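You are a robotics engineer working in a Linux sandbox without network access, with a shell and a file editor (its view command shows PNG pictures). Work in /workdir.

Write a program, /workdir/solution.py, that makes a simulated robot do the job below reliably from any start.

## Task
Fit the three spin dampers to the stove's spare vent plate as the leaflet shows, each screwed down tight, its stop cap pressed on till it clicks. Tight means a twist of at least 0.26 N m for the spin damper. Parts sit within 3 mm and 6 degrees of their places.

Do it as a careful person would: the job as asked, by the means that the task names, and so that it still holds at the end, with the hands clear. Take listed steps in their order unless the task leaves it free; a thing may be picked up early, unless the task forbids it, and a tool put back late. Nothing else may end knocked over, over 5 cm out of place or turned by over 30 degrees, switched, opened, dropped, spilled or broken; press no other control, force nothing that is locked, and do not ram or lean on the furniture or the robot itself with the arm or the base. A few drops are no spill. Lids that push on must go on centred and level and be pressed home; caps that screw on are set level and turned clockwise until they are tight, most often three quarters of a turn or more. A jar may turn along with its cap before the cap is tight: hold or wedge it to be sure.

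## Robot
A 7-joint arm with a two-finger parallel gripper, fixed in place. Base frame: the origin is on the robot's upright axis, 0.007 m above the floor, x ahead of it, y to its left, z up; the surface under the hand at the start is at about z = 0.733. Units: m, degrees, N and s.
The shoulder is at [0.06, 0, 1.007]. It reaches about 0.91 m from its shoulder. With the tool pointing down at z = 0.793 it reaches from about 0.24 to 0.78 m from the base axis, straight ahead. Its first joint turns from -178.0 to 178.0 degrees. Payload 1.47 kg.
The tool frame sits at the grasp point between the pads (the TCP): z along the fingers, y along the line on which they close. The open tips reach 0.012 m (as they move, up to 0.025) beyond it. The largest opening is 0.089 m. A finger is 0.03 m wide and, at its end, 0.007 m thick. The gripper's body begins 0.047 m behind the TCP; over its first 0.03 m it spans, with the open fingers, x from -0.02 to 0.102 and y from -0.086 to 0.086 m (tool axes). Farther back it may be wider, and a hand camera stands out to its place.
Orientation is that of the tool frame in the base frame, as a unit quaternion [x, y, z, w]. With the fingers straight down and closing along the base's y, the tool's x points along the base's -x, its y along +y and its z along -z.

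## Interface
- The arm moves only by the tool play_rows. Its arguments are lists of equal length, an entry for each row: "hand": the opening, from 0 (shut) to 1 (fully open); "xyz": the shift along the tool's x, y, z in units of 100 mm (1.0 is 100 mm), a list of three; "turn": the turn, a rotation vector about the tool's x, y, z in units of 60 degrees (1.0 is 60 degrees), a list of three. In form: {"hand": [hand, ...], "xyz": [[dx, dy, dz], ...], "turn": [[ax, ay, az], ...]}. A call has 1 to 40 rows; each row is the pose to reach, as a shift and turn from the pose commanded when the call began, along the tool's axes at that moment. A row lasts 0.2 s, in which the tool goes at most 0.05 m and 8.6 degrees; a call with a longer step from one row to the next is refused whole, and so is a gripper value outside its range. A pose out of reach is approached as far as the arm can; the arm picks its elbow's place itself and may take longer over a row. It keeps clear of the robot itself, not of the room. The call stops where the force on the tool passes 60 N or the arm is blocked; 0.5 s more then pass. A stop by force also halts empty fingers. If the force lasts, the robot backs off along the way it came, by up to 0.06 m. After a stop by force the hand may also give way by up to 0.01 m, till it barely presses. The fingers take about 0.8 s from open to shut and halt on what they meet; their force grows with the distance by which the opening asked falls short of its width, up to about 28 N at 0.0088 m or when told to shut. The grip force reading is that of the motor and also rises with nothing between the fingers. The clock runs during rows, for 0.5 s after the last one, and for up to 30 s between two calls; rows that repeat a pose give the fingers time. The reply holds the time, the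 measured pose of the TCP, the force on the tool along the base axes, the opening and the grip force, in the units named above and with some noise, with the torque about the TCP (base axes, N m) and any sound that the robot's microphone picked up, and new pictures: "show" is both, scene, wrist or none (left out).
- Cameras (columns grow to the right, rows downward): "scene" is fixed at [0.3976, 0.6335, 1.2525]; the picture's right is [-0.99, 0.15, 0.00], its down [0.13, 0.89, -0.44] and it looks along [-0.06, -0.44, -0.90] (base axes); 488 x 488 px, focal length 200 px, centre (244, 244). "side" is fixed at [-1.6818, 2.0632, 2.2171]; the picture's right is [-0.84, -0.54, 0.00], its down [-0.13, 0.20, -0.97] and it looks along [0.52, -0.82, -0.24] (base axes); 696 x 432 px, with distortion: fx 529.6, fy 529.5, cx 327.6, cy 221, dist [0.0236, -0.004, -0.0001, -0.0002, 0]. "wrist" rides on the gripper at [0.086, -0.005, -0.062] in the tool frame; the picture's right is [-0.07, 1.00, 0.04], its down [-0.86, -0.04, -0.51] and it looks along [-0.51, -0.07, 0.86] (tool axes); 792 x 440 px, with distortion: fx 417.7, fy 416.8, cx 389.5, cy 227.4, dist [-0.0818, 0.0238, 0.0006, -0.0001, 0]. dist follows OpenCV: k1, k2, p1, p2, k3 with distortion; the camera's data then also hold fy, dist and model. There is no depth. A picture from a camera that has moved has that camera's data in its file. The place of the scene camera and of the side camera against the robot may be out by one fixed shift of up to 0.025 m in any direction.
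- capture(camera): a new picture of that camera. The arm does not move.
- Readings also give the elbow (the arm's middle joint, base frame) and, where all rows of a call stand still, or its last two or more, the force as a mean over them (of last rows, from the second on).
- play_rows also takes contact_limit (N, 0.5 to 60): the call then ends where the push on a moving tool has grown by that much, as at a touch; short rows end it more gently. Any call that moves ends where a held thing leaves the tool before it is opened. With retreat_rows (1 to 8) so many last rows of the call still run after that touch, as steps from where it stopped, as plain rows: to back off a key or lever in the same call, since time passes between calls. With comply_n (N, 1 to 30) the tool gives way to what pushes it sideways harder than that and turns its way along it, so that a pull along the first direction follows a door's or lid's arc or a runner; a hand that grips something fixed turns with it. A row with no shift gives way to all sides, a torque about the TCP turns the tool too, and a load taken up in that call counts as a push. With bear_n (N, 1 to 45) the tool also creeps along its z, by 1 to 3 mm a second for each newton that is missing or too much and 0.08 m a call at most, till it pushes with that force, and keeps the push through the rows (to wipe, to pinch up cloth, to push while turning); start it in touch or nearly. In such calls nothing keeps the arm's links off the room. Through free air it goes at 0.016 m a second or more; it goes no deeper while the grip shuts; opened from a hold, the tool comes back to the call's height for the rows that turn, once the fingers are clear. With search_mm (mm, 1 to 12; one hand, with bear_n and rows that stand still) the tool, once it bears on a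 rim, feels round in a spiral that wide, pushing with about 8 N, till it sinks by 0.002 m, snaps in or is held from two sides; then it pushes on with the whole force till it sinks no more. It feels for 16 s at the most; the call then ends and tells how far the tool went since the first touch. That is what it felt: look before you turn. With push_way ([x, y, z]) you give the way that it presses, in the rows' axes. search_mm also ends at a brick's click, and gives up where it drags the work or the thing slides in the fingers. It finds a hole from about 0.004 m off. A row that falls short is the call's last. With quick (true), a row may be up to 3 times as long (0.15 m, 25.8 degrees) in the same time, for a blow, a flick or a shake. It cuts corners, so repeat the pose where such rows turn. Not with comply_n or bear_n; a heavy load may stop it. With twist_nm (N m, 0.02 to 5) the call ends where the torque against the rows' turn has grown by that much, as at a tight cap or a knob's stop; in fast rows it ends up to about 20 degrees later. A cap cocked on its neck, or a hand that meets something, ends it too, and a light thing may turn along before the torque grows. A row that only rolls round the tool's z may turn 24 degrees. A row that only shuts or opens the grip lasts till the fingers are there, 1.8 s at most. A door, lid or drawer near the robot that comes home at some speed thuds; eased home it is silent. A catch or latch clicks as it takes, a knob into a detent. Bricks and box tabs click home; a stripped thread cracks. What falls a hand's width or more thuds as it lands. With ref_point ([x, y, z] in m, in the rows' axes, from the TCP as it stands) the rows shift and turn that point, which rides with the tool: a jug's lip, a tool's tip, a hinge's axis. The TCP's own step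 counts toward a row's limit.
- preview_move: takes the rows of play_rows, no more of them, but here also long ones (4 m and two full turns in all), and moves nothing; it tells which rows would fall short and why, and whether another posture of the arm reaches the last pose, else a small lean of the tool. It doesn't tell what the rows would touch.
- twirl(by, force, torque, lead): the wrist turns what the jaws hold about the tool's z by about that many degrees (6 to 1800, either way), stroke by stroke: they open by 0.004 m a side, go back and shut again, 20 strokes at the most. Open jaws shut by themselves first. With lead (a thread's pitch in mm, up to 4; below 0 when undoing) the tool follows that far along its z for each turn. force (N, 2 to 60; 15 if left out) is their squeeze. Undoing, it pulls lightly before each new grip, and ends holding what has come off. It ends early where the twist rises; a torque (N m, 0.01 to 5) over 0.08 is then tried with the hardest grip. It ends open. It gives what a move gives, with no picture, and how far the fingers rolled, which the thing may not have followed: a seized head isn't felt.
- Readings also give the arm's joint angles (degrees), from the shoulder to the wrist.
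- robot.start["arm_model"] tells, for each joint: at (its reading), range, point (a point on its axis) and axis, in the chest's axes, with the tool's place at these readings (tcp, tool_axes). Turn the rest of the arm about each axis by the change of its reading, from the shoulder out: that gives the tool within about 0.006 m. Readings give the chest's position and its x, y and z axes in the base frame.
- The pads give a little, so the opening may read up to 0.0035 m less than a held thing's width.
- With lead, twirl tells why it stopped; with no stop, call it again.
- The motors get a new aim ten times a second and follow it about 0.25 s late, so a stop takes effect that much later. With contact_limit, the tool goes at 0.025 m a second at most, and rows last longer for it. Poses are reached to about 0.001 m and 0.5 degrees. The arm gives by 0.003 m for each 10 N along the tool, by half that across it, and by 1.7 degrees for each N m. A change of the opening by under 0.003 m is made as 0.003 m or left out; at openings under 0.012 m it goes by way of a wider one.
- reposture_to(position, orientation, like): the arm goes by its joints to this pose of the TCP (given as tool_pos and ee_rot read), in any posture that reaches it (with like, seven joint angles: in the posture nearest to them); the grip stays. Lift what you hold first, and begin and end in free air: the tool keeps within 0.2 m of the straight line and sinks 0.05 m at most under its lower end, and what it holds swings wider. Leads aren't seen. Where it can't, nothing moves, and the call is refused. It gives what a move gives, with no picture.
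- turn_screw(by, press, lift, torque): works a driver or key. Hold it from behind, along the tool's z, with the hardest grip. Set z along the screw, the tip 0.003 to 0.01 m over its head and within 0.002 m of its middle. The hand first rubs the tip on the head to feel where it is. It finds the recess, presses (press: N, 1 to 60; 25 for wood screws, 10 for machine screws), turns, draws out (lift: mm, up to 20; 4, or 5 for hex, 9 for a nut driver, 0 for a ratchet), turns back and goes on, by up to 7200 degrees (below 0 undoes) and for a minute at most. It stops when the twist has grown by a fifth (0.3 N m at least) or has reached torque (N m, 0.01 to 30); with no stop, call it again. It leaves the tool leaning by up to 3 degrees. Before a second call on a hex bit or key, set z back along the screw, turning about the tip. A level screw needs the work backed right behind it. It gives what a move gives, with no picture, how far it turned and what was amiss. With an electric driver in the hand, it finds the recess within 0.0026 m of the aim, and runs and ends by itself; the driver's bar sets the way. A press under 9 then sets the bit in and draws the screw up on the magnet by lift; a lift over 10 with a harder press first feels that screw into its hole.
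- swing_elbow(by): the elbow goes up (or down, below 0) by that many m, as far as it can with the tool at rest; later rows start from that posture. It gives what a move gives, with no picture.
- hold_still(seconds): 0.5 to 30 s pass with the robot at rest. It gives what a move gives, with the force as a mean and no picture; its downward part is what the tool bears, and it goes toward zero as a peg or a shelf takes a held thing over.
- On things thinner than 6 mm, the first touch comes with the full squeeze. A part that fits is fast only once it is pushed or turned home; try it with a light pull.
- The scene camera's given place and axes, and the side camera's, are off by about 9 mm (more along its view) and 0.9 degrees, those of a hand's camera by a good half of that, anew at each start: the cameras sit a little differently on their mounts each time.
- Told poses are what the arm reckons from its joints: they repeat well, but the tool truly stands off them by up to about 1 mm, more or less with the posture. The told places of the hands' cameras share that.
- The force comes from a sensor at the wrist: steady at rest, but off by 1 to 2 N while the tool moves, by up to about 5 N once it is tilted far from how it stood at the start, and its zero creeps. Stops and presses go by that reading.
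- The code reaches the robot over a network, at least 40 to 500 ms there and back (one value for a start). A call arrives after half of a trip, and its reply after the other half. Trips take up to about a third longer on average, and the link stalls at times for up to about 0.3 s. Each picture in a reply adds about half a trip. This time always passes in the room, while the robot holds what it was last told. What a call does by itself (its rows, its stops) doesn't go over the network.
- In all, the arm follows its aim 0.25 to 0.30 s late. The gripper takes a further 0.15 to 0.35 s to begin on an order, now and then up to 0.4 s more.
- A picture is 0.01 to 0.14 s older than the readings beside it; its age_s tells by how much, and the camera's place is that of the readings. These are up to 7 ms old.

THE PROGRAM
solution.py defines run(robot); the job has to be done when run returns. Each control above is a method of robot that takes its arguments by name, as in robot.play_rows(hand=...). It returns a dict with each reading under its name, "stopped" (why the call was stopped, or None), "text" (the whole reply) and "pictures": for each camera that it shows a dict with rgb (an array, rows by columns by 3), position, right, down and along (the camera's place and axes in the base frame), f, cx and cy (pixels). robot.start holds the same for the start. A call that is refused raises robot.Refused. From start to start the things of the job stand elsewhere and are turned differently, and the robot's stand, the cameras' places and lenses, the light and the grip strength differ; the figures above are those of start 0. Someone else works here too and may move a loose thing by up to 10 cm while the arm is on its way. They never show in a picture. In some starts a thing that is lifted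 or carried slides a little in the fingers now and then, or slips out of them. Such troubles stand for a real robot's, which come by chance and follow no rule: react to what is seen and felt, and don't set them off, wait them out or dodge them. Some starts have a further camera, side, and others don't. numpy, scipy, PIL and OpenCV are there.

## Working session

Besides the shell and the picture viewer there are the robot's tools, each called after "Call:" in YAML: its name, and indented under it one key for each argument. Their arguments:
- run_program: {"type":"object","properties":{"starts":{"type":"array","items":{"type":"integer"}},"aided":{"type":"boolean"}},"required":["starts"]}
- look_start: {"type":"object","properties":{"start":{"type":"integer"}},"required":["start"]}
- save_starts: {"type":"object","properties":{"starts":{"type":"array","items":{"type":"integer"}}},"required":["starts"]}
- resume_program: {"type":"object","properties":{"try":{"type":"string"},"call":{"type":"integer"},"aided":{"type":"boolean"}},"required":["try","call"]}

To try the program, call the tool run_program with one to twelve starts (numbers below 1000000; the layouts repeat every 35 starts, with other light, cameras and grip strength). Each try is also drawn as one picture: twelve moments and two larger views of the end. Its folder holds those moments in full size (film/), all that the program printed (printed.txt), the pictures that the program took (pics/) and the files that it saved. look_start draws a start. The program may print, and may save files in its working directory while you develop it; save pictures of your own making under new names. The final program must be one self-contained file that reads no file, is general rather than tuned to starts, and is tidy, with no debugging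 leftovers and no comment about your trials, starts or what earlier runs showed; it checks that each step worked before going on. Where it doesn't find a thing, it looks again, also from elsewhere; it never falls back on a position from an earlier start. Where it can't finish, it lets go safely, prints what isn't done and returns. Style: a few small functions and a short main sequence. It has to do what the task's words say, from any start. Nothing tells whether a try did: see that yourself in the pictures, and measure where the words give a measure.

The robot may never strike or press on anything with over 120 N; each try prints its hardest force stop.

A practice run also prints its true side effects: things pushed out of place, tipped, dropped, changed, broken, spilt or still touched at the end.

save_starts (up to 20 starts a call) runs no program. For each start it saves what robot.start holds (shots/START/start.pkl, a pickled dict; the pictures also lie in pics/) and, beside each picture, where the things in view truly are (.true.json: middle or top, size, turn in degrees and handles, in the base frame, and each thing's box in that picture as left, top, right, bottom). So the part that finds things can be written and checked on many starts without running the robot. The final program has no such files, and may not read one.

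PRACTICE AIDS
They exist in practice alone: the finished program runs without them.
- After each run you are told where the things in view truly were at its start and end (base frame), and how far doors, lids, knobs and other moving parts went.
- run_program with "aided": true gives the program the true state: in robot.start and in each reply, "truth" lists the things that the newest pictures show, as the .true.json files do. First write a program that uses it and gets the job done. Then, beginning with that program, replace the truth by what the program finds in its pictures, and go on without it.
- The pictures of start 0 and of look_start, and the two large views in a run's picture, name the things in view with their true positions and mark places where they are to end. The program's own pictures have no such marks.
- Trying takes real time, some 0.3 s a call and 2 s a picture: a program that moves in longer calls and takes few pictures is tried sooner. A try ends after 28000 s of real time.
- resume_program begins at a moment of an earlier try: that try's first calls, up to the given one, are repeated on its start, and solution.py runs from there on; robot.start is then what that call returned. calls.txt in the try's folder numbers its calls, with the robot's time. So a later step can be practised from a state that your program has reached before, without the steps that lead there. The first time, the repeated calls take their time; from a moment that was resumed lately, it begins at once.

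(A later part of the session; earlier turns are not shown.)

```bash
cd /workdir && cat solution.py | sed -n 420,1035p
```

```text
def line(start, end, count=5):
    shares = (np.arange(count)[:, None] + 0.5) / count + [0, 0.001, 0]
    return start + shares[..., None] * np.subtract(end, start)


def rectangle(x, y, z, corner, count):
    half = np.vstack([line([corner - x, y, z], [x - corner, y, z], 2 * count),
                      line([x, corner - y, z], [x, y - corner, z], count)])
    return np.vstack([half, moved(turn(z=180), half)])


def turned_outline(profile, eye):
    """What an eye sees of a convex turned part, given as (radius, height) from its foot's middle up."""
    profile, marks = np.array(profile, float), []
    outward = np.diff(profile, axis=0)[:, ::-1] * [1, -1]
    middle = [0, 0, profile[-1, 1] / 2]
    for i, (radius, z) in enumerate(profile[1:-1]):
        rim = circle(radius, z, int(3.5 * radius))
        facing = np.c_[rim[:, 0, :2] @ eye[:2] / radius - radius, eye[2] - rim[:, 0, 2]] @ outward[i:i + 2].T > 0
        rim[facing[:, 0] != facing[:, 1], 2] = middle
        marks.append(rim[facing.any(1)])
        across, up = outward[i + 1]
        grazing = (across * radius - up * (eye[2] - z)) / (across * norm(eye[:2]) + 1e-9)
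        for side in (-1, 1) if abs(grazing) < 1 else ():
            flank = line([radius, 0, z], np.insert(profile[i + 2], 1, 0), int(0.5 * across) + 1)
            flank[:, 2] = middle
            marks.append(moved(turn(z=heading(eye) + side * np.degrees(np.arccos(grazing))), flank))
    return np.vstack(marks)


def screen_outline(eye):
    if eye[2] < 0:
        return np.vstack([circle(34, 0.5, 60), circle(4.25, 0, 36)])
    return np.vstack([circle(34, 1.5, 48), circle(9, 11), circle(4.25, 11, dark=True)])


def collar_outline(eye):
    bore = [circle(4.25, z, 16) for z, seen in ((0, eye[2] < -20), (10, eye[2] > 30)) if seen]
    return np.vstack([turned_outline([(0, 0), (8.5, 0), (8.5, 10), (0, 10)], eye), *bore])


DOME = shift(z=7) @ np.diag([42, 42, 13, 1])  # makes a damper's dome of the unit ball


def dome_outline(eye):
    eye = moved(inv(DOME), eye)
    facing = turn(z=heading(eye)) @ turn(y=heading([eye[2], norm(eye[:2])]))
    return moved(DOME @ facing, circle(np.sqrt(1 - 1 / (eye @ eye)), 1 / norm(eye), 48))


def behind_dome(points, eye):
    points, eye = moved(inv(DOME), points), moved(inv(DOME), eye)
    return norm(np.cross(points, eye), axis=1) < 0.98 * norm(points - eye, axis=1)


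def damper_outline(eye):
    """A damper from above, from below or from the side."""
    dome, rim = dome_outline(eye), circle(42, 0, 48)
    crown = dome[dome[:, 0, 2] > 7]
    if eye[2] < -0.4 * norm(eye[:2]):
        return np.vstack([rim, circle(39, 0, 48), circle(9.5, 14.3), circle(4.15, 14.3, dark=True)])
    if eye[2] < 33:
        return np.vstack([crown, rim[(eye[2] < 0) | (rim[:, 0] @ eye > 0)]])
    if eye[2] < 1.7 * norm(eye[:2]):
        dome = np.vstack([crown, rim[rim[:, 0] @ eye > 42 ** 2]])
    wing = np.vstack([line([11, side, 33], [23, side, 33]) for side in (-2.6, 2.6)])
    wings = [moved(turn(z=way), wing) for way in range(0, 360, 90)]
    return np.vstack([dome, circle(9.5, 33), circle(4.15, 33, dark=True), *wings])


def cap_outline(eye):
    bore = [circle(4.1, 0, 16, dark=True)] if eye[2] < -20 else []
    return np.vstack([turned_outline([(0, 0), (8, 0), (8, 13), (4, 17), (0, 17)], eye), *bore])


STUDS = np.array([[-105.0, 0, 0], [105.0, 0, 0], [0.0, 0, 0]])
VENTS = np.array([stud + 21 * turn(z=angle)[:3, 0] for angle in (210, 330, 90) for stud in STUDS])


def vents_outline(eye):
    return np.vstack([circle(10.4, 0, 16, dark=True) + vent for vent in VENTS])


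def plate_outline(covered, eye):
    """The plate's edge and its rings; on the covered studs a damper shows in place of the ring."""
    feet = STUDS[covered] + [0, 0, DAMPER.seat]
    marks = np.vstack([rectangle(156.3, 48.2, -1.1, 12, 10), *(circle(41, 4.5, 48) + stud for stud in STUDS),
                       *(dome_outline(eye - foot) + foot for foot in feet)])
    for foot in feet:
        marks = marks[~behind_dome(marks[:, 0] - foot, eye - foot)]
    return np.vstack([marks, *(circle(9.5, 33) + foot for foot in feet)])


def bare_plate_outline(eye):
    return np.vstack([plate_outline([], eye), vents_outline(eye)])


# ---------------------------------------------------------------- fitting outlines to pictures

def marks_for(outline, pose, view):
    return moved(pose, outline(origin(inv(pose) @ view.pose)))


def agreement(outline, pose, views):
    """The share of an outline that the pictures bear out."""
    found = [view.edges(marks_for(outline, pose, view), 2.5) for view in views]
    shares = np.concatenate([clearness * np.exp(-0.5 * distance ** 2) for _, _, distance, clearness in found])
    return np.nansum(shares) / max(np.isfinite(shares).sum(), 20)


def roughly_matched(view, marks, reach):
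    """Like View.edges, but with all marks shifted together to where they fit best."""
    pixels, normals, signed = view.trace(marks)
    votes = edge_votes(view.field, pixels - reach, normals, signed, (2 * reach + 1,) * 2)
    return pixels + cv2.minMaxLoc(votes)[3] - reach, normals, None, np.ones(len(marks))


def refine(outline, place, doubts, views, reaches=(4, 3, 2, 2)):
    """The numbers for which the pose place(numbers) lays an outline on the edges in the pictures.

    Doubts tell how large each number may be; reaches, how many pixels off an edge is sought in each round.
    """
    numbers = np.zeros(len(doubts))
    for reach in reaches:
        pose, pairs = place(numbers), []
        find_edges = View.edges if reach < 15 else roughly_matched
        for view in views:
            marks = marks_for(outline, pose, view)
            pixels, normals, _, clearness = find_edges(view, marks, reach)
            weighted = normals * np.nan_to_num(clearness)[:, None]
            pairs.append((view, moved(inv(pose), marks[:, 0]), pixels, weighted))

        def misfit(guess):
            pose = place(guess)
            return np.concatenate([((view.project(moved(pose, points)) - pixels) * normals).sum(1)
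                                   for view, points, pixels, normals in pairs] + [guess / doubts])

        numbers = least_squares(misfit, numbers, loss="cauchy", f_scale=reach / 5, x_scale=doubts, max_nfev=8).x
    return numbers


def best_shifts(outline, poses, views, span):
    """The poses, each shifted within a span to where it fits the pictures best; the best come first."""
    steps = np.linspace(-span, span, 33)
    offsets = np.stack(np.meshgrid(steps, steps, steps), -1).reshape(33, -1, 3)
    centre, ranked = origin(poses[0]), []
    shifts = [view.project(centre + offsets) - view.project(centre) for view in views]
    for pose in poses:
        total = 0
        for view, pixel_shifts in zip(views, shifts):
            reach = min(int(abs(pixel_shifts).max()) + 1, 60)
            pixels, normals, signed = view.trace(marks_for(outline, pose, view))
            votes = edge_votes(view.field, pixels - reach, normals, signed, (2 * reach + 1,) * 2)
            total = total + sample(votes, pixel_shifts + reach)
        ranked.append((total.max(), shift(*offsets.reshape(-1, 3)[total.argmax()]) @ pose))
    return [pose for _, pose in sorted(ranked, key=lambda entry: -entry[0])]


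def match_pattern(response, grid, pattern):
    """The scaled poses that lay a flat pattern of points on peaks of a response, the best first."""
    points = [point for point, _ in peaks(response, grid, 6, 0.05)]
    axes = pinv([grid[0, 1] - grid[0, 0], grid[1, 0] - grid[0, 0]])
    poses = []
    for first, second in product(points, points):
        scale = norm(second - first) / norm(pattern[1] - pattern[0])
        if 0.85 < scale < 1.15:
            poses.append(shift(*first) @ turn(z=heading(second - first)) @ scaled(scale) @ shift(*-pattern[0]))
    return sorted(poses, key=lambda pose: -sample(response, (moved(pose, pattern) - grid[0, 0])[None] @ axes).mean())


# ---------------------------------------------------------------- the parts

@dataclass(frozen=True)
class Kind:
    name: str
    outline: callable
    body: tuple           # the cylinders that make it up, as (radius, height)
    hold: float           # the height at which it is held
    width: float          # at that height
    seat: float           # the height of its foot over the vents when it is fitted
    rights_itself: float  # from up to this tilt
    tilts: tuple          # how it mostly lies
    spins: tuple = (0,)   # turns about its axis at which its top looks different
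    hollow: float = 0     # how far a finger tip can reach into its foot

    @property
    def radius(self):
        return self.body[0][0]

    @property
    def height(self):
        return self.body[-1][1]

    @property
    def small(self):
        return self.radius < 15

    @cached_property
    def rims(self):
        return np.vstack([circle(radius, z)[:, 0] for radius, height in self.body for z in (0, height)])


SCREEN = Kind("spark screen", screen_outline, body=((34, 2), (9, 11)),
              hold=7.7, width=18, seat=0, rights_itself=71, tilts=(0, 10, 20))
COLLAR = Kind("brass collar", collar_outline, body=((8.5, 10),),
              hold=6, width=17, seat=11, rights_itself=41, tilts=(0, 45, 90))
DAMPER = Kind("spin damper", damper_outline, body=((42, 11), (36, 15), (30, 17), (27, 33)),
              hold=25, width=54, seat=6.8, rights_itself=62, tilts=(0, 10, 20),
              spins=range(0, 90, 9), hollow=9)
CAP = Kind("stop cap", cap_outline, body=((8, 13), (4, 17)),
           hold=8, width=16, seat=51, rights_itself=31, tilts=(0, 45, 90, 135, 180))
KINDS = (SCREEN, COLLAR, DAMPER, CAP)  # in the leaflet's order
FREE_SEAT = {DAMPER: 14.5, CAP: 52}  # where they stop before they are screwed or pressed home


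def attitudes(kind, tilts):
    """Turns that cover the ways a part lies with these tilts."""
    for angle in tilts:
        spacing = 60 if angle < 30 else 30 if kind.small else 15
        for way, spin in product(range(0, 360, spacing) if angle % 180 else [0], kind.spins if angle < 90 else [0]):
            yield turn(*angle * turn(z=way)[:3, 0]) @ turn(z=spin)


def locate(kind, scale, point, views, span, possible, shortlist=20, tilts=None):
    """Of the possible parts of this kind with their middle near a point, the one that fits the pictures best."""
    body = scaled(scale) @ shift(z=-kind.height / 2)
    guesses = [shift(*point) @ attitude @ body for attitude in attitudes(kind, tilts or kind.tilts)]
    parts = [settle(kind, guess, views) for guess in best_shifts(kind.outline, guesses, views, span)[:shortlist]]
    return max(filter(possible, parts), key=lambda part: part.agreement, default=Part(kind, guesses[0], 0))


def settle(kind, guess, views):
    """The part at the pose near a guess that fits the pictures best."""
    def place(numbers):
        middle = shift(z=kind.height / 2)
        return guess @ middle @ shift(*numbers[:3]) @ turn(*numbers[3:]) @ inv(middle)

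    doubts = [5, 5, 5, 20, 20, 20][:6 if kind is DAMPER else 5]
    pose = place(refine(kind.outline, place, doubts, views, (4, 3, 2, 2) if kind.small else (6, 4, 3, 2, 2)))
    return Part(kind, pose, agreement(kind.outline, pose, views))


@dataclass(eq=False)
class Part:
    kind: Kind
    pose: np.ndarray  # of its foot, with the scale in it
    agreement: float = 1.0

    @property
    def middle(self):
        return moved(self.pose, [0, 0, self.kind.height / 2])

    def solids(self, foot=0):
        return [(self.pose, 0, 0, radius, foot, height) for radius, height in self.kind.body]

    def sweeps(self, other, way):
        """Whether this part's edges would run into another if it went up (way 1) or down (-1)."""
        edges = moved(self.pose, self.kind.rims * [0.85, 0.85, 1])
        path = np.vstack([edges + [0, 0, way * lift] for lift in range(4, 40, 2)])
        return distances(path, other.solids()).min() == 0

    def lies_on(self, other):
        return other is not self and (self.sweeps(other, -1) or other.sweeps(self, 1))

    def none_of(self, others):
        """Whether none of the others could be this same part."""
        alike = [other for other in others if other.kind is self.kind or other.kind.small and self.kind.small]
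        return all(norm((other.middle - self.middle) * [1, 1, 0.6]) > 8 for other in alike)


def distances(points, solids):
    """From each solid to each point. A solid is: pose, half length, half width, rounding, foot, top."""
    rows = []
    for pose, half_length, half_width, rounding, foot, top in solids:
        local = moved(inv(pose), points)
        beside = norm(np.maximum(abs(local[:, :2]) - [half_length, half_width], 0), axis=1) - rounding
        over = np.maximum(local[:, 2] - top, foot - local[:, 2])
        rows.append(np.hypot(np.maximum(beside, 0), np.maximum(over, 0)))
    return np.array(rows)


# ---------------------------------------------------------------- finding things

def board_bearing(view):
    """The direction from the shoulder in which a picture shows the bluest patch within reach."""
    grid = plane_grid(shift(*SHOULDER[:2], ROUGH_TABLE_HEIGHT), 800, 800, 5)
    image, shown = view.flattened(grid)
    within_reach = abs(norm((grid - SHOULDER)[..., :2], axis=2) - 565) < 185
    blue = cv2.erode(np.where(shown & within_reach, blueness(image), -9).astype(np.float32), disc(7))
    return heading(grid[blue > blue.max() - 0.08].mean(0) - SHOULDER)


def calibrate(plate, views, reaches):
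    """Fits the plate's pose and scale, and with them the camera's mount, to the vents in the pictures."""
    mount = View.mount

    def place(numbers):
        View.mount = mount @ shift(*numbers[5:8]) @ turn(*numbers[8:])
        return plate @ shift(*numbers[:3]) @ turn(z=numbers[3]) @ scaled(1 + numbers[4])

    return place(refine(vents_outline, place, [30, 30, 30, 10, 0.1, 5, 5, 5, 0.5, 0.5, 0.5], views, reaches))


def plate_in(view, grid):
    """The plate's rough pose if the picture shows it within a grid; else None."""
    def place(guess, numbers):
        return slid(guess, numbers) @ scaled(1 + numbers[3])

    guesses = match_pattern(circles(*view.flattened(grid), 7, dark=True), grid, VENTS)[:12]
    plates = [place(guess, refine(vents_outline, partial(place, guess), [9, 9, 5, 0.1], [view])) for guess in guesses]
    plates = [plate for plate in plates if agreement(vents_outline, plate, [view]) > 0.65]
    return max(plates, key=lambda plate: agreement(bare_plate_outline, plate, [view]), default=None)


def find_plate(arm):
    """Looks round from high up till the plate's vents show; gives its rough pose and that picture."""
    View.mount = np.eye(4)
    bearing = board_bearing(arm.look())
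    for aside in (0, 25, -25, 55, -55, 90, -90):
        facing = shift(*SHOULDER[:2], ROUGH_TABLE_HEIGHT) @ turn(z=bearing + aside)
        with suppress(Setback):
            view = arm.look(pointing(moved(facing, [440, 0, 410]), lean=42))
            plate = plate_in(view, plane_grid(facing @ shift(600, 0, 37), 260, 500, 1.5))
< truncated lines 324-345 >
...(grid[rim[:, 1], rim[:, 0], :2].astype(np.float32))
    rough = facing_away(shift(*centre, grid[0, 0, 2]) @ turn(z=angle + 90 * (size[0] < size[1])))
    half = np.array([max(size), min(size)]) / 2

    def outline(eye):
        return rectangle(*half, 0, 5, 20)

    def place(numbers):
        return slid(rough, numbers) @ np.diag([*1 + numbers[3:] / half, 1, 1])

    numbers = refine(outline, place, [9, 9, 2, 9, 9], views, (8, 4, 2, 2))
    return agreement(outline, place(numbers), views), slid(rough, numbers), half + numbers[3:] + 1


def find_board(plane, views):
    """The pose of the blue board's top, which lies in the given plane, and its half sizes."""
    grid = plane_grid(plane, 560, 240, 2)
    image, shown = mosaic(views, grid)
    shown &= image[..., 0] < 235  # glare has no colour
    levels = np.interp([0.45, 0.6, 0.75], [0, 1], np.percentile(blueness(image)[shown], [35, 88]))
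    fits = [rectangle_round((blueness(image) > level) & shown, grid, views) for level in levels]
    return max(fits, key=lambda entry: entry[0])[1:]


def find_table_edge(board, half, views):
    """A pose on the table's front edge, with its y pointing onto the table."""
    best = (0, board @ shift(y=-half[1] - 200))
    for angle in np.arange(-12, 12.1, 0.5):
        strip = board @ shift(0, -half[1] - 130, -BOARD_THICKNESS) @ turn(z=angle)
        image, shown = mosaic(views, plane_grid(strip, 300, 100, 2.5))
        tone = np.log(image + 12)
        steps = np.median(norm(tone[2:] - tone[:-2], axis=2) * (shown[2:] & shown[:-2]), axis=1)
        if steps.max() > max(best[0], 0.15):
            best = (steps.max(), strip @ shift(y=2.5 * (steps.argmax() + 1) - 100))
    return best[1]


def yellowness(point, radius, views):
    """How yellow the yellower pixels round a point are."""
    patches = [view.flattened(plane_grid(shift(*point), radius, radius, 1)) for view in views]
    pixels = np.vstack([image[shown] for image, shown in patches])
    return np.percentile(-blueness(pixels), 70) if len(pixels) else 0


def seen_in_all(finder, views, grid, radius):
    """A finder's response on a grid, as a mean over the pictures in which the nearest count most."""
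    votes, weights = 0, 1e-9
    for view in views:
        image, shown = view.flattened(grid)
        nearness = 400 / norm(grid - origin(view.pose), axis=2)
        weight = cv2.erode(shown.astype(np.uint8), disc(radius + 7)) * nearness ** 5
        votes, weights = votes + weight * finder(image, shown, radius), weights + weight
    return votes / weights


class Bench:
    """What is known of the plate, the board and the parts, and the looks that keep it up to date."""

    def __init__(self, arm):
        self.arm = arm
        self.loose = []     # the parts that lie about
        self.fitted = []    # (kind, stud) of those that are done
        self.twists = {}    # for each stud, what its damper was tightened to
        self.mistaken = []  # finds that a close look did not bear out
        self.grip = None    # on the part in the hand
        self.tried = []     # the tool poses of the grips that have failed since the last good one
        self.latest = []    # the last wide pictures
        self.complete = {}  # for each kind, the last wide pictures in which none was missing

    def set_up(self):
        """Finds the plate, the board, the table's edge and the parts."""
        views = self.measure_plate()
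        self.scale = norm(self.plate[:3, 0])
        plane = facing_away(rigid(self.plate @ shift(z=-PLATE_HEIGHT))) @ shift(y=-50)
        self.board, self.board_half = find_board(plane, views)
        self.table_edge = find_table_edge(self.board, self.board_half, views)
        self.grey = yellowness(origin(self.plate), 40, views)
        self.arm.free_height = self.board[2, 3] + 170
        self.complete = dict.fromkeys(KINDS, views)
        self.find_parts(views)

    def measure_plate(self):
        """Measures the plate, and how the camera sits on the hand, from far and near; gives wide pictures."""
        arm = self.arm
        self.plate, overview = find_plate(arm)
        self.board = self.lookout = facing_away(rigid(self.plate)) @ shift(0, -40, -PLATE_HEIGHT)
        self.board_half = np.array([400, 200])
        arm.free_height = self.board[2, 3] + 185
        far = [overview, *self.close_views(moved(self.board, [0, 0, 190]))]
        self.plate = calibrate(self.plate, far, (45, 8, 4, 2))
        front = facing_away(rigid(self.plate))
        near = self.close_views(moved(front, [0, -25, 20]))
        near += [arm.look(pointing(moved(front, [0, -60, 130]), roll, lean)) for roll, lean in ((90, 25), (0, 40))]
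        views = self.wide_views()
        self.plate = calibrate(self.plate, far + near + views, (30, 8, 4, 2, 2))
        if min(agreement(vents_outline, self.plate, group) for group in (far, near, views)) < 0.76:
            raise Setback("the pictures of the plate do not agree")
        return views

    def wide_views(self, aside=0):
        """Pictures straight down from along the board; with aside 1 or -1, from other places than usual."""
        eyes = np.add([(-290, -40), (-145, -95), (0, -40), (145, -95), (290, -40)], (60 * aside, -40 * aside))
        poses = [self.lookout @ shift(*eye, 400) @ turn(x=180) @ inv(self.arm.camera) for eye in eyes]
        views = [self.arm.look(pose) for pose in poses if self.arm.posture(pose) is not None]
        if not views:
            raise Setback("the board is too far off to be looked at")
        if not aside:
            self.latest = views
        return views

    def close_views(self, point):
        """Pictures of a point from three sides; at the board's ends the camera keeps to the inside."""
        along = moved(inv(self.board), point)[0]
        rolls = (-110, 0, 110) if abs(along) <= 280 else -np.sign(along) * np.array([0, 75, 150])
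        views, solids = [], [self.leaflet(20)]
        for roll in rolls:
            poses = (pointing(point, roll, lean) @ shift(z=-125) for lean in (*range(0, 50, 5), -10, -20))
            pose = next((pose for pose in poses if crowding(self, pose, (WIDEST,), solids) < np.inf), None)
            if pose is None:
                raise Setback("a place is too far off to be looked at")
            views.append(self.arm.look(pose))
        return views

    def survey(self, aside=0):
        """Finds the plate and the loose parts anew."""
        views = self.wide_views(aside)
        if aside:
            self.mistaken = []
        self.follow_plate(views, *self.rows_of_rings(views))
        self.find_parts(views)
        self.complete.update({kind: views for kind in KINDS if not aside and not self.missing(kind)})

    def rows_of_rings(self, views):
        """The likeliest poses of the plate, by its three rings or the dampers over them."""
        grid = plane_grid(self.board @ shift(z=(PLATE_HEIGHT + 5) * self.scale), 500, 220, 1.5)
        rows = match_pattern(circles(*mosaic(views, grid), 41 * self.scale / 1.5), grid, STUDS)
        rows = [rigid(row) for row in rows if row[:3, 0] @ self.plate[:3, 0] > 0][:3]
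        return [shift(z=self.plate[2, 3] - row[2, 3]) @ row @ scaled(self.scale) for row in rows]

    def follow_plate(self, views, *guesses):
        """Finds the plate near its last place or a guess; gives how far it has slid, and takes that up."""
        outline = partial(plate_outline, [stud for kind, stud in self.fitted if kind is DAMPER])
        guesses += tuple(self.plate @ shift(*way) for way in ((0, 0), (6, 6), (6, -6), (-6, 6), (-6, -6)))
        places = [partial(slid, guess) for guess in guesses]
        poses = [place(refine(outline, place, [3, 3, 2], views, (8, 4, 2, 2))) for place in places]
        pose = max(poses, key=lambda pose: agreement(outline, pose, views))
        chance = np.mean([agreement(outline, pose @ shift(*way), views) for way in product((-5, 5), repeat=2)])
        if agreement(outline, pose, views) < chance + 0.1:
            raise Setback("the plate is not where it was")
        slide = norm(moved(pose, STUDS) - moved(self.plate, STUDS), axis=1).max()
        if slide > 0.7 and len(views) > 1:
            self.plate = pose
        return slide

    def candidates(self, views, finder, radius, height, spacing):
        """Points on the table, the board or the plate where a finder responds, the clearest first."""
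        half_length, half_width = self.board_half + [150, 90]
        grids = np.array([plane_grid(self.board @ shift(0, -60, level + height), half_length, half_width, 1.5)
                          for level in (-BOARD_THICKNESS, 0, PLATE_HEIGHT)])
        on_plate, on_table = self.on_plate(grids[0]), moved(inv(self.table_edge), grids[0])[..., 1] > 3
        layers = np.array([seen_in_all(finder, views, grid, radius * self.scale / 1.5) for grid in grids])
        layers *= [~on_plate, ~on_plate, on_plate]
        points = np.take_along_axis(grids, layers.argmax(0)[None, ..., None], axis=0)[0]
        return peaks(layers.max(0) * on_table, points, spacing / 1.5, 0.2)

    def find_parts(self, views):
        """Lists the loose parts that the pictures show, the surest first."""
        self.loose = []
        for search in ((SCREEN, circles, 2, 0.58), (DAMPER, circles, 7, 0.45), (CAP, dark_spots, 6, 0.4)):
            for _, part in sorted(self.sightings(views, *search), key=lambda entry: -entry[0]):
                if self.missing(part.kind) and self.vacant(part.middle):
                    self.loose.append(part)

    def sightings(self, views, sought, finder, height, least):
        """Parts where a finder responds, each with how sure it is. Caps and collars are sought as one."""
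        places = self.candidates(views, finder, sought.radius, height, 1.2 * sought.radius)
        places = [(point, strength) for point, strength in places if self.vacant(point)]
        for point, strength in places[:20 if sought.small else 6]:
            kind = COLLAR if sought.small and self.brass(point, views) else sought
            if kind is not CAP or self.vacant(point, 42):
                middle = point + [0, 0, kind.height / 2 - height]
                part = locate(kind, self.scale, middle, views, 10, lambda part: part.none_of(self.mistaken),
                              shortlist=5)
                if part.agreement > max(least, 0.85 - strength):
                    yield part.agreement + strength, part

    def find_strays(self, kind):
        """Looks closely for missing parts where the pictures have changed since none was missing."""
        masks = [view.changes_since(earlier) for view, earlier in zip(self.latest, self.complete[kind])]
        for point, _ in self.candidates(masks, blobs, kind.radius, kind.height / 2 + kind.radius / 3, 36)[:12]:
            if self.missing(kind):
                with suppress(Setback):
                    self.measure(kind, point, 30)

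    def measure(self, kind, point, span):
        """Looks closely for an unlisted part near a point; lists and gives it."""
        views = self.close_views(point)
        part = locate(kind, self.scale, point, views, span, self.has_room_for)
        if part.agreement < 0.65 and not kind.small:
            tumbled = locate(kind, self.scale, point, views, 36, self.has_room_for, tilts=range(30, 181, 15))
            part = tumbled if tumbled.agreement > part.agreement + 0.1 else part
        if part.agreement < 0.57 or kind.small and self.brass(part.middle, views) != (kind is COLLAR):
            raise Setback(f"a {kind.name} is not where it seemed to be")
        self.loose.append(part)
        for other in self.loose[:-1]:
            if norm(other.middle - part.middle) < 45 + other.kind.radius + kind.radius:
                self.correct(other, views)
        return part

    def correct(self, part, views):
        """Takes up a better pose for a listed part, if the pictures show one."""
        seen = locate(part.kind, self.scale, part.middle, views, 10, partial(self.has_room_for, without=part))
        if seen.agreement > max(0.57, agreement(part.kind.outline, part.pose, views)):
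            part.pose = seen.pose

    def has_room_for(self, part, without=None):
        """Whether a part is neither a known one nor sunk into the table, the board or the plate."""
        raised = moved(part.pose, part.kind.rims) + [0, 0, 8]
        return part.none_of(self.parts(without)) and distances(raised, self.floors() + self.slab()).min() > 0

    def brass(self, point, views):
        return yellowness(point, 6, views) > self.grey + 0.22

    def missing(self, kind):
        return sum(part.kind is kind for part in self.parts()) < len(STUDS)

    def on_plate(self, points):
        return (abs(moved(inv(self.plate), points)[..., :2]) < [156, 48]).all(-1)

    def vacant(self, point, from_studs=10):
        """Whether a further loose part could lie here."""
        on_table = moved(inv(self.table_edge), point)[1] > 3
        off_studs = norm(moved(inv(self.plate), point)[:2] - STUDS[:, :2], axis=1).min() > from_studs
        taken = any(norm((point - part.middle)[:2]) < part.kind.radius * self.scale + 2 for part in self.loose)
        return on_table and off_studs and not taken

    def seat(self, kind, stud):
        """The pose of a part of this kind when it is fitted on the stud."""
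        return self.plate @ shift(*STUDS[stud, :2], kind.seat)

    def parts(self, without=None):
        """All known parts, loose or fitted, but one."""
        stacked = [Part(kind, self.seat(kind, stud)) for kind, stud in self.fitted]
        return [part for part in self.loose if part is not without] + stacked

    def floors(self):
        """The table and the board as solids."""
        return [(self.board, 2000, 2000, 0, -99, -BOARD_THICKNESS), (self.board, *self.board_half, 0, -99, 0)]

    def slab(self):
        """The plate's flange and body as solids."""
        return [(self.plate, 160, 50, 10, -PLATE_HEIGHT, -14), (self.plate, 147, 39, 10, -PLATE_HEIGHT, 0)]

    def leaflet(self, margin=0):
        """The room taken by the leaflet, which stands behind the board and leans back."""
        backs = [moved(inv(self.board), part.middle)[1] + part.kind.radius for part in self.loose]
        foot = max([self.board_half[1], *backs])
        return self.board @ shift(y=foot + 15) @ turn(x=-20) @ shift(y=100), 330, 100, margin, -99, 290

    def obstacles(self, without):
        """As solids: the plate with its studs and rings, the leaflet, and all parts but one."""
        solids = [*self.slab(), self.leaflet()]
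        for stud in (self.plate @ shift(*stud) for stud in STUDS):
            solids.append((stud, 0, 0, 6, 0, STUD_HEIGHT + 2))
            solids += [(stud @ turn(z=way) @ shift(y=38), 10, 0, 2.5, 0, 4) for way in range(0, 360, 30)]
        return solids + [solid for part in self.parts(without) for solid in part.solids()]


# ---------------------------------------------------------------- choosing grips

@dataclass
class Grip:
```

```bash
cd /workdir && cat solution.py | sed -n 1035,1500p
```

```text
class Grip:
    kind: Kind
    held: np.ndarray         # the part's pose in the tool frame
    width: float
    ready: bool              # whether the part can go onto a stud as it is held
    pitch: float             # of the tool as it sets the part down; above 0 the camera is on top
    tool: np.ndarray = None  # the tool's pose as it takes the part
    opening: float = None    # before it shuts

    @property
    def retreat(self):
        """How far the fingers draw back to be clear of the part; from inside its rim that is farther."""
        return 85 if self.kind.hollow and tilt(self.held) < 90 else 30


@lru_cache
def hand_points(opening):
    """Points on the hand's surface in the tool frame, closest together on the finger tips."""
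    points = []
    for block in hand_blocks(opening):
        spacing = 3 if block[2][1] > 0 else 9
        box = np.array(list(product(*(np.linspace(*ends, int(np.ptp(ends) / spacing) + 2) for ends in block))))
        points.append(box[(box[..., None] == np.array(block)).any((1, 2))])
    return np.vstack(points)


def bottoms(kind, held, width, tool):
    """The heights of the lowest points of a held part and of the hand, each with a margin."""
    part, hand = moved(tool @ held, kind.rims), moved(tool, hand_points(round(width)))
    return part[:, 2].min() - 0.7, hand[:, 2].min() - 1.5


def awkwardness(lean):
    return abs(lean) / 6 + 1.3 * max(abs(lean) - 55, 0)


def resting_pitch(kind, held, width):
    """A cost, and the pitch of the tool that leaves a held part upright, or else on its side or head."""
    options = [(np.inf, 0)]
    for pitch in range(-50, 76, 5):
        tool = turn(x=180) @ turn(y=pitch)
        askew = tilt(tool @ held)
        askew = min(askew, 180 - askew) if kind is COLLAR else askew
        stands = askew < kind.rights_itself
        if stands or kind.small and abs(askew - 90) < 21 or askew > 172:
            fall = max(np.subtract(*bottoms(kind, held, width, tool)), 0)
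            outcome = 45 * (askew / kind.rights_itself) ** 2 if stands else 60 + abs(askew - 90)
            if fall < 5:
                options.append((outcome + 4 * fall + awkwardness(pitch), pitch))
    return min(options)


def pinches(kind, ready):
    """Where the pads may meet a part: a cost, the tool's axes there in the part's frame, and the width."""
    plain = shift(z=kind.hold) @ turn(x=180)
    if ready:
        return [(0, plain, kind.width)]
    options = [(0, plain @ turn(y=lean), kind.width) for lean in range(5, 360, 5)]
    if kind is SCREEN:
        options += [(8, shift(z=1) @ turn(y=lean), 2 * kind.radius) for lean in range(0, 360, 5)]
    if kind.hollow:
        walls = shift(0, kind.radius - 2, 2), shift(0, 2 - kind.radius, 2)
        options += [(20, wall @ turn(y=lean), 4) for wall, lean in product(walls, range(-70, 71, 5))]
    if kind.small:
        for skew, lean in product(range(0, 180, 15), range(0, 360, 45)):
            axes = shift(z=kind.height / 2) @ turn(x=skew) @ turn(y=lean)
            across = moved(inv(axes), kind.rims)[:, 1]
            width = np.ptp(across)
            options.append((30 if skew % 90 else 15, axes @ shift(y=across.min() + width / 2), width))
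    return options


@lru_cache
def grips(kind, scale, ready):
    """The ways to have a part between the pads, each with a cost, the plainest first."""
    options = []
    asides, depths = (0, 7, -7, 11, -11, 13, -13), (4, 2.5)
    for (extra, axes, width), aside, depth in product(pinches(kind, ready), asides, depths):
        held = shift(aside, 0, tip_depth(width * scale) - depth) @ scaled(scale) @ inv(axes)
        if distances(hand_points(round(width * scale + 4)), Part(kind, held).solids(kind.hollow)).min() > 0.8:
            cost, pitch = resting_pitch(kind, held, width * scale)
            cost = cost + extra + abs(aside) ** 3 / 120 + 3 * (4 - depth)
            options.append((cost, Grip(kind, held, width * scale, ready, pitch)))
    return sorted(options, key=lambda option: option[0])


def crowding(bench, tool, openings, solids):
    """How tight it is round the hand: 0 with room on all sides, infinite if it does not fit or reach."""
    points = moved(tool, np.vstack([hand_points(round(opening)) for opening in openings]))
    if distances(points, bench.floors()).min() < 1.2:
        return np.inf
    near = distances(points[::40], solids).min(1) < 60
    gaps = distances(points, [solid for solid, counts in zip(solids, near) if counts] + bench.floors()).min(1)
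    joints = bench.arm.posture(tool) if gaps.min() > 0.8 else None
    if joints is None or distances(bench.arm.forward(joints)[2][5:6], bench.floors() + solids).min() < 65:
        return np.inf
    return np.maximum(5 - gaps, 0).sum()


def accessible(bench, tool, opening, solids):
    """Whether the hand can come down to this pose from free air."""
    overhead = bench.arm.above(tool)
    return all(crowding(bench, pose, (opening,), solids) < np.inf for pose in np.linspace(tool, overhead, 4))


def choose_grip(bench, part, ready):
    """The best grip that has room, to take the part to a stud (ready) or to lay it better; or None."""
    solids, least, best = bench.obstacles(without=part), np.inf, None
    winged = part.kind is DAMPER and tilt(part.pose) < 90
    pose = part.pose if winged else part.pose @ turn(z=heading(-part.pose[2, :2]))
    yaws, steepest = range(0, 360, 90 if winged else 15), 45 if ready and not winged else 70
    for (basic, grip), yaw, room in product(grips(part.kind, bench.scale, ready), yaws, (14, 7)):
        if basic >= least - 3:
            break
        tool = pose @ turn(z=yaw) @ inv(grip.held)
        cost = basic + awkwardness(slant(tool)) + abs(roll_of(tool)) / 60 + (14 - room) / 2
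        if slant(tool) > steepest or cost > least - 3:
            continue
        grip = replace(grip, tool=tool, opening=grip.width + room)
        cost += crowding(bench, tool, (grip.opening, grip.width), solids) + 8 * failures_like(bench, tool)
        if (cost < least - 0.5 and accessible(bench, tool @ shift(z=-APPROACH), grip.opening, solids)
                and (ready or choose_rest(bench, grip, without=part) is not None)):
            least, best = cost, grip
    return best


def failures_like(bench, tool):
    """How many grips with about this pose of the tool have just failed."""
    return sum(norm(origin(tool - old)) < 9 and abs(tool[:3, 1] @ old[:3, 1]) > 0.85 for old in bench.tried)


def choose_rest(bench, grip, without=None):
    """A tool pose that sets the held part down on a free spot of the board; or None."""
    radius, solids = grip.kind.radius * bench.scale, bench.obstacles(without)
    spots = plane_grid(bench.board, *bench.board_half - radius - 10, 15).reshape(-1, 3)
    apart = distances(spots, solids).min(0)
    room = np.minimum(apart, (bench.board_half - abs(moved(inv(bench.board), spots)[:, :2])).min(1))
    costs = (abs(norm((spots - SHOULDER)[:, :2], axis=1) - 560) / 10 + norm(spots - origin(grip.tool), axis=1) / 30
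             - np.minimum(room - radius, 45) - np.minimum(apart, 120) / 3)
    for index, roll in product(np.argsort(costs)[:60:2], sorted(range(-150, 151, 30), key=abs)):
        tool = pointing(spots[index], roll) @ turn(y=grip.pitch)
        down = spots[index] - Part(grip.kind, tool @ grip.held).middle
        down[2] = spots[index, 2] - min(bottoms(grip.kind, grip.held, grip.width, tool))
        tool, opening = shift(*down) @ tool, grip.width + 14
        if (room[index] > radius + 5 and crowding(bench, tool, (opening,), solids) < 6
                and all(accessible(bench, tool @ shift(z=-way), opening, solids) for way in (0, grip.retreat))):
            return tool
    return None


# ---------------------------------------------------------------- taking and setting down

def remeasure(bench, part):
    """Replaces a listed part by what a close look shows; if that shows none, it counts as mistaken."""
    bench.loose.remove(part)
    bench.mistaken.append(part)
    found = bench.measure(part.kind, part.middle, 14 + part.kind.radius / 3)
    bench.mistaken.remove(part)
    return found


def still_there(part, view, tool):
    """Whether a picture shows the part where it was measured."""
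    def place(numbers):
        return shift(*tool[:3, :2] @ numbers) @ part.pose

    slide = refine(part.kind.outline, place, [2, 2], [view], (6, 3, 2))
    return norm(slide) < 2.5 and agreement(part.kind.outline, place(slide), [view]) > 0.4


def pick(bench, part, grip):
    """Takes a last look at a part, grips it and lifts it."""
    arm, kind = bench.arm, part.kind
    arm.go(opening=grip.opening)
    if not still_there(part, arm.look(grip.tool @ shift(z=-APPROACH)), grip.tool):
        raise Setback(f"the {kind.name} has been moved")
    bench.tried.append(grip.tool)
    arm.move(grip.tool @ shift(z=-18), step=5, contact_limit=6)
    arm.move(grip.tool, step=2, contact_limit=6)
    arm.go(opening=0)
    if not (arm.holds(grip.width) if grip.ready else arm.width > min(6, grip.width / 4)):
        arm.go(opening=grip.opening)
        raise Setback(f"the fingers did not get the {kind.name}")
    bench.grip, bench.tried = grip, []
    bench.loose.remove(part)
    arm.move(arm.over(arm.pose, arm.pose[2, 3] + 35), step=6)


def let_go(bench, retreat=30):
    """Opens the fingers a little and draws them back."""
    arm, bench.grip = bench.arm, None
    arm.go(opening=arm.width + 9)
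    arm.move(arm.pose @ shift(z=-retreat), step=6)


def set_down(bench, rest=None):
    """Puts the part in the hand down with the tool at a given pose, or else on a free spot of the board."""
    arm, grip = bench.arm, bench.grip
    rest = choose_rest(bench, grip) if rest is None else rest
    if rest is None:
        raise Setback(f"there is no room to put the {grip.kind.name} down")
    arm.travel(shift(z=12) @ rest)
    arm.go(rest, step=1.5, contact_limit=4)
    bench.loose.append(Part(grip.kind, arm.pose @ grip.held))
    let_go(bench, grip.retreat)


def put_back(bench):
    set_down(bench, bench.grip.tool)


def put_below(bench):
    arm = bench.arm
    arm.go(shift(z=bench.board[2, 3] - BOARD_THICKNESS - arm.pose[2, 3]) @ arm.pose, step=5, contact_limit=4)
    let_go(bench)


def choose_part(bench, kind):
    """A part of this kind and a grip for it, or else one of another kind that is in the way."""
    stock = [part for part in bench.loose if part.kind is kind]
    stock.sort(key=lambda part: (not bench.on_plate(part.middle), tilt(part.pose) // 30))
    gaps = {other: min(norm(other.middle - part.middle) for part in stock) - other.kind.radius - kind.radius
            for other in bench.loose if stock and other.kind is not kind}
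    for part in stock + [other for other in sorted(gaps, key=gaps.get) if gaps[other] < 40]:
        part = remeasure(bench, part)
        on_top = next((other for other in bench.loose if other.lies_on(part) and not part.lies_on(other)), None)
        part = remeasure(bench, on_top) if on_top else part
        grip = choose_grip(bench, part, ready=True) or choose_grip(bench, part, ready=False)
        if grip:
            return part, grip
    raise Setback(f"there is no room to grip a {kind.name}" if stock else f"no loose {kind.name} is to be seen")


def fetch(bench, kind):
    """Ends with a part held upright from above; one that cannot be taken so is first laid better."""
    if bench.missing(kind):
        bench.find_strays(kind)
    for _ in range(6):
        part, grip = choose_part(bench, kind)
        pick(bench, part, grip)
        if grip.ready and part.kind is kind:
            return
        set_down(bench)
    raise Setback(f"the {kind.name} will not stand upright")


# ---------------------------------------------------------------- fitting

def over_stud(bench, stud, held):
    """The tool's pose when the held part's foot is on the stud's top, with the camera to the side."""
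    top = moved(bench.plate, STUDS[stud] + [0, 0, STUD_HEIGHT])
    tool = pointing(top, 75 if moved(inv(bench.board), top)[0] < 0 else -75)
    return tool @ shift(*-origin(held))


def thread_on(bench, stud):
    """Slides the part in the hand down a stud as far as it goes freely, and lets go of it."""
    arm, kind = bench.arm, bench.grip.kind
    entry = over_stud(bench, stud, bench.grip.held)
    view = arm.look(shift(z=15) @ entry)
    view.hide(moved(arm.measured @ bench.grip.held, circle(kind.radius + 4, kind.height / 3)[:, 0]))
    if bench.follow_plate([view]) > 5:
        raise Setback("the plate has been moved")
    arm.clicks = 0
    way = (STUD_HEIGHT - FREE_SEAT.get(kind, kind.seat)) * bench.scale
    for feel in ({"comply_n": 1}, {"search_mm": 4}, {"search_mm": 6}, None):
        for depth, step in ((min(22, way - 4), 1.5), (way - 6, 4), (way - 0.5, 1.5)):
            left = arm.pose[2, 3] - entry[2, 3] + depth
            if left > 1 and not arm.go(shift(z=-left) @ arm.pose, step=step, contact_limit=4):
                break
        gone = entry[2, 3] - arm.measured[2, 3]
        if gone > way - min(7, way / 2):
            return let_go(bench)
        if feel and gone > -6:
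            arm.go(rest=5, bear_n=7, **feel)
    raise Setback(f"the {kind.name} does not go onto the stud")


def seen_on(bench, kind, stud):
    """The part of this kind that sits on the stud, at its place or on its way there; else None."""
    seat = bench.seat(kind, stud)
    views = bench.close_views(moved(seat, [0, 0, kind.height / 2]))
    bench.follow_plate(views)
    lifts = np.arange(0, FREE_SEAT.get(kind, kind.seat) - kind.seat + 1, 2)
    guesses = [bench.seat(kind, stud) @ shift(z=lift) @ turn(z=spin) for lift in lifts for spin in kind.spins]
    part = max((settle(kind, guess, views) for guess in guesses), key=lambda part: part.agreement)
    off = moved(inv(bench.seat(kind, stud)), part.middle) - [0, 0, kind.height / 2]
    least = max(0.38, settle(SCREEN, bench.seat(SCREEN, stud), views).agreement) if kind is DAMPER else 0.53
    sits = part.agreement > least and norm(off[:2]) < 3 and -3 < off[2] < lifts[-1] + 4 and tilt(part.pose) < 8
    return part if sits else None


def twist(arm, readings=3):
    """The torque about the vertical, as a mean of readings at rest."""
    return np.mean([arm.call(arm.robot.hold_still, seconds=0.5)["ft_torque"][2] for _ in range(readings)])


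def tighten(arm, slack):
    """Turns on in small steps till the twist jumps at the thread's end or stays high; gives it, or None.

    The hand bears down meanwhile, so that the plate does not turn along.
    """
    arm.go(arm.pose @ shift(z=4), step=1)
    felt = []
    while len(felt) < 15 or len(felt) < 60 and np.mean(felt[-10:]) > 0.07:
        arm.go(arm.pose @ turn(z=0.8))
        felt.append(arm.reply["ft_torque"][2] - slack)
        stays_high = sum(value > TIGHT for value in felt) > 20
        enough = TIGHT if stays_high else max(TIGHT, np.median(felt[-8:]) + 0.08)
        if felt[-1] > enough and (held := twist(arm) - slack) > enough:
            return held
    return None


def screw_down(bench, damper, stud):
    """Turns the damper clockwise by its wings, stroke by stroke, till it is tight on the collar."""
    arm, width = bench.arm, DAMPER.width * bench.scale
    sink = LEAD * bench.scale / 360
    height, home = damper.pose[2, 3], bench.seat(DAMPER, stud)[2, 3]
    axis = origin(bench.seat(DAMPER, stud))[:2]
    over_foot = 22 * bench.scale + tip_depth(width)

    def hand(roll, foot):
        return pointing(np.r_[axis, foot + over_foot], roll)

    roll = (heading(hand(0, 0)[:3, 0]) - heading(damper.pose[:3, 0]) + 160) % 90 - 160
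    arm.go(opening=width + 14)
    arm.travel(hand(roll, height + 25))
    arm.move(hand(roll, height), step=3, contact_limit=6)
    snug = False
    for _ in range(24):
        slack = twist(arm, 6) if snug else 0
        arm.go(opening=0)
        if not arm.holds(width):
            raise Setback("the fingers did not get the damper's wings")
        if snug and (held := tighten(arm, slack)):
            bench.twists[stud] = held
            return let_go(bench)
        snug = False
        while not snug and roll_of(arm.pose) < 150:
            target = min(roll_of(arm.pose) + 110, 160)
            snug = not arm.go(hand(target, height - (target - roll) * sink - 1),
                              swing=3 if height - home < 2 else 5, twist_nm=0.1)
        reached = roll_of(arm.measured)
        height = max(height - (reached - roll) * sink, home)
        roll = (reached + 160) % 90 - 160
        arm.go(opening=width + 14)
        for back in ((reached + roll) / 2, roll):
            arm.move(hand(back, height), swing=8)
    raise Setback("the damper does not come tight")


def press_cap(bench, stud):
    """Presses the cap with the shut finger tips, harder and harder till it clicks, and eases off again."""
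    arm = bench.arm
    top = moved(bench.seat(CAP, stud), [0, 0, CAP.height])
    arm.go(opening=0)
    arm.travel(pointing(top) @ shift(z=-tip_depth(0) - 12))
    if arm.go(shift(z=-17) @ arm.pose, step=1, contact_limit=3):
        raise Setback("the fingers did not meet the stop cap")
    for force in (8, 14, 20, 26, 32, 38, 45, 38):
        if force <= 20 or not arm.clicks:  # a cap that clicked in the fingers may have been drawn off again
            arm.go(rest=10, bear_n=force, comply_n=2)
    if not arm.clicks:
        arm.go(shift(z=-10) @ arm.pose, step=1, comply_n=2, contact_limit=12)
    for force in (32, 26, 20, 14, 8, 4, 2):
        if arm.reply["wrist_force"][2] > force:
            arm.go(rest=10, bear_n=force, comply_n=2)
    arm.move(shift(z=35) @ arm.pose, step=5)
    arm.go(opening=WIDEST)
    if not arm.clicks:
        raise Setback("the stop cap did not click")


def fit(bench, kind, stud, attempt):
    """Brings a part of this kind onto the stud, fastens it if it needs that, and sees that it sits."""
    if attempt or kind is not SCREEN and bench.fitted[-1][0] is not kind:
        bench.survey(aside=(0, 0, 0, 1, 0, -1)[attempt % 6])
    part = seen_on(bench, kind, stud) if attempt else None
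    if part is None:
        fetch(bench, kind)
        thread_on(bench, stud)
        part = seen_on(bench, kind, stud)
    if part and kind in FREE_SEAT:
        if kind is DAMPER:
            screw_down(bench, part, stud)
        else:
            press_cap(bench, stud)
        part = seen_on(bench, kind, stud)
    if part is None or part.pose[2, 3] > bench.seat(kind, stud)[2, 3] + 3:
        raise Setback(f"the {kind.name} does not sit right on its stud")
    bench.fitted.append((kind, stud))
    bench.arm.clicks = 0


# ---------------------------------------------------------------- the job

def carries_part(bench):
    """Whether the fingers still have their part, and not a stud or anything else that resists a light lift."""
    arm = bench.arm
    arm.call(arm.robot.hold_still, seconds=1.5)
    if bench.grip is None or arm.width < min(11, 0.7 * bench.grip.width):
        return False
    return arm.pose[2, 3] > arm.free_height - 30 or arm.go(shift(z=60) @ arm.pose, step=3, contact_limit=6)


def recover(bench):
    """After a setback: puts down what the hand holds and leaves it open in free air."""
    arm = bench.arm
    for put_down in (set_down, put_back, put_below):
        with suppress(Setback):
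            if carries_part(bench):
                put_down(bench)
    bench.grip = None
    with suppress(Setback):
        arm.go(opening=max(arm.width + 9, 28) if arm.opening == 0 else None)
        arm.go(arm.above(arm.pose), step=15)
        arm.go(opening=WIDEST)


def persist(bench, step, what):
    """Tries a step till it works; otherwise says what is not done. Tells whether it worked."""
    for attempt in range(ATTEMPTS):
        try:
            step(attempt)
            return True
        except (Setback, ValueError, cv2.error) as setback:  # the last two: a picture with nothing to fit to
            reason = setback
            print(f"Setback: {reason}.")
            recover(bench)
    print(f"Not done: {what}, because {reason}.")
    return False


def run(robot):
    arm = Arm(robot)
    bench = Bench(arm)
    if not persist(bench, lambda attempt: bench.set_up(), "the whole job"):
        return
    studs = range(len(STUDS))
    for kind in KINDS:
        what = f"one stud's {kind.name} and all that goes over it"
        studs = [stud for stud in studs if persist(bench, partial(fit, bench, kind, stud), what)]
    with suppress(Setback):
        arm.travel(arm.over(pointing(origin(bench.plate)), arm.free_height + 80))
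    for stud in studs:
        print(f"Done: damper {stud + 1} is tight at {bench.twists[stud]:.2f} N m and its cap has clicked on.")
```

```bash
cd /workdir && cp solution.py final_033.py && rm -rf src_033 && cp -r src src_033 && sed -n 735,770p solution.py && cat replay.py && ls runs | tail -30
```

```text
    """Looks round from high up till the plate's vents show; gives its rough pose and that picture."""
    View.mount = np.eye(4)
    bearing = board_bearing(arm.look())
    for aside in (0, 25, -25, 55, -55, 90, -90):
        facing = shift(*SHOULDER[:2], ROUGH_TABLE_HEIGHT) @ turn(z=bearing + aside)
        with suppress(Setback):
            view = arm.look(pointing(moved(facing, [440, 0, 410]), lean=42))
            plate = plate_in(view, plane_grid(facing @ shift(600, 0, 37), 260, 500, 1.5))
            if plate is not None:
                return calibrate(plate, [view], (4, 2)), view
    raise Setback("the vent plate is nowhere to be seen")


def mosaic(views, grid):
    """The mean of the pictures on a grid of points, and which of them any picture shows."""
    images, shown = zip(*(view.flattened(grid) for view in views))
    count = np.sum(shown, axis=0)
    return np.einsum("vijc,vij->ijc", images, shown) / np.maximum(count, 1)[..., None], count > 0


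def facing_away(pose):
    """The level pose, or the same turned round, so that its y points away from the robot."""
    return pose if pose[:2, 1] @ pose[:2, 3] > 0 else pose @ turn(z=180)


def rectangle_round(mask, grid, views):
    """Fits a rectangle to the edges round a mask's largest patch; gives its agreement, pose and half sizes."""
    mask = cv2.morphologyEx(mask.astype(np.uint8), cv2.MORPH_OPEN, disc(7))
    rim = max(cv2.findContours(mask, cv2.RETR_EXTERNAL, cv2.CHAIN_APPROX_NONE)[0], key=cv2.contourArea)[:, 0]
    centre, size, angle = cv2.minAreaRect(grid[rim[:, 1], rim[:, 0], :2].astype(np.float32))
    rough = facing_away(shift(*centre, grid[0, 0, 2]) @ turn(z=angle + 90 * (size[0] < size[1])))
    half = np.array([max(size), min(size)]) / 2

    def outline(eye):
        return rectangle(*half, 0, 5, 20)

# rebuild a Bench from an unaided run's pics
exec(open('lab.py').read())
import json
def pics(run):
    F={int(f.split('/')[-1].split('_')[0]):f for f in glob.glob(f'runs/{run}/pics/*wrist.png')}
    def pic(k): return {**json.load(open(F[k][:-3]+'json')),'rgb':cv2.imread(F[k])[...,::-1]}
    return sorted(F),pic
def rebuild(run):
    K,pic=pics(run); st=pickle.load(open('shots/0/start.pkl','rb'))
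    class R: start=st
    arm=Arm(R); b=Bench(arm); it=iter(K[1:])
    def V(k,w=WIDEST):
        p=pic(k); told=View(p,np.eye(4),w).told; return View(p,told@inv(arm.camera),w)
    arm.look=lambda pose=None: V(next(it))
    b.set_up(); return b,K,V
028_start67
029_start66
030_start101
030_start102
030_start43
030_start47
031_start1000
031_start1001
031_start1002
031_start1003
031_start1004
031_start1005
031_start1006
031_start1007
031_start1008
031_start1009
031_start1010
031_start1011
032_start1012
032_start1013
032_start1014
032_start1015
032_start1016
032_start1017
032_start1018
032_start1019
032_start1020
032_start1021
032_start1022
032_start1023
```

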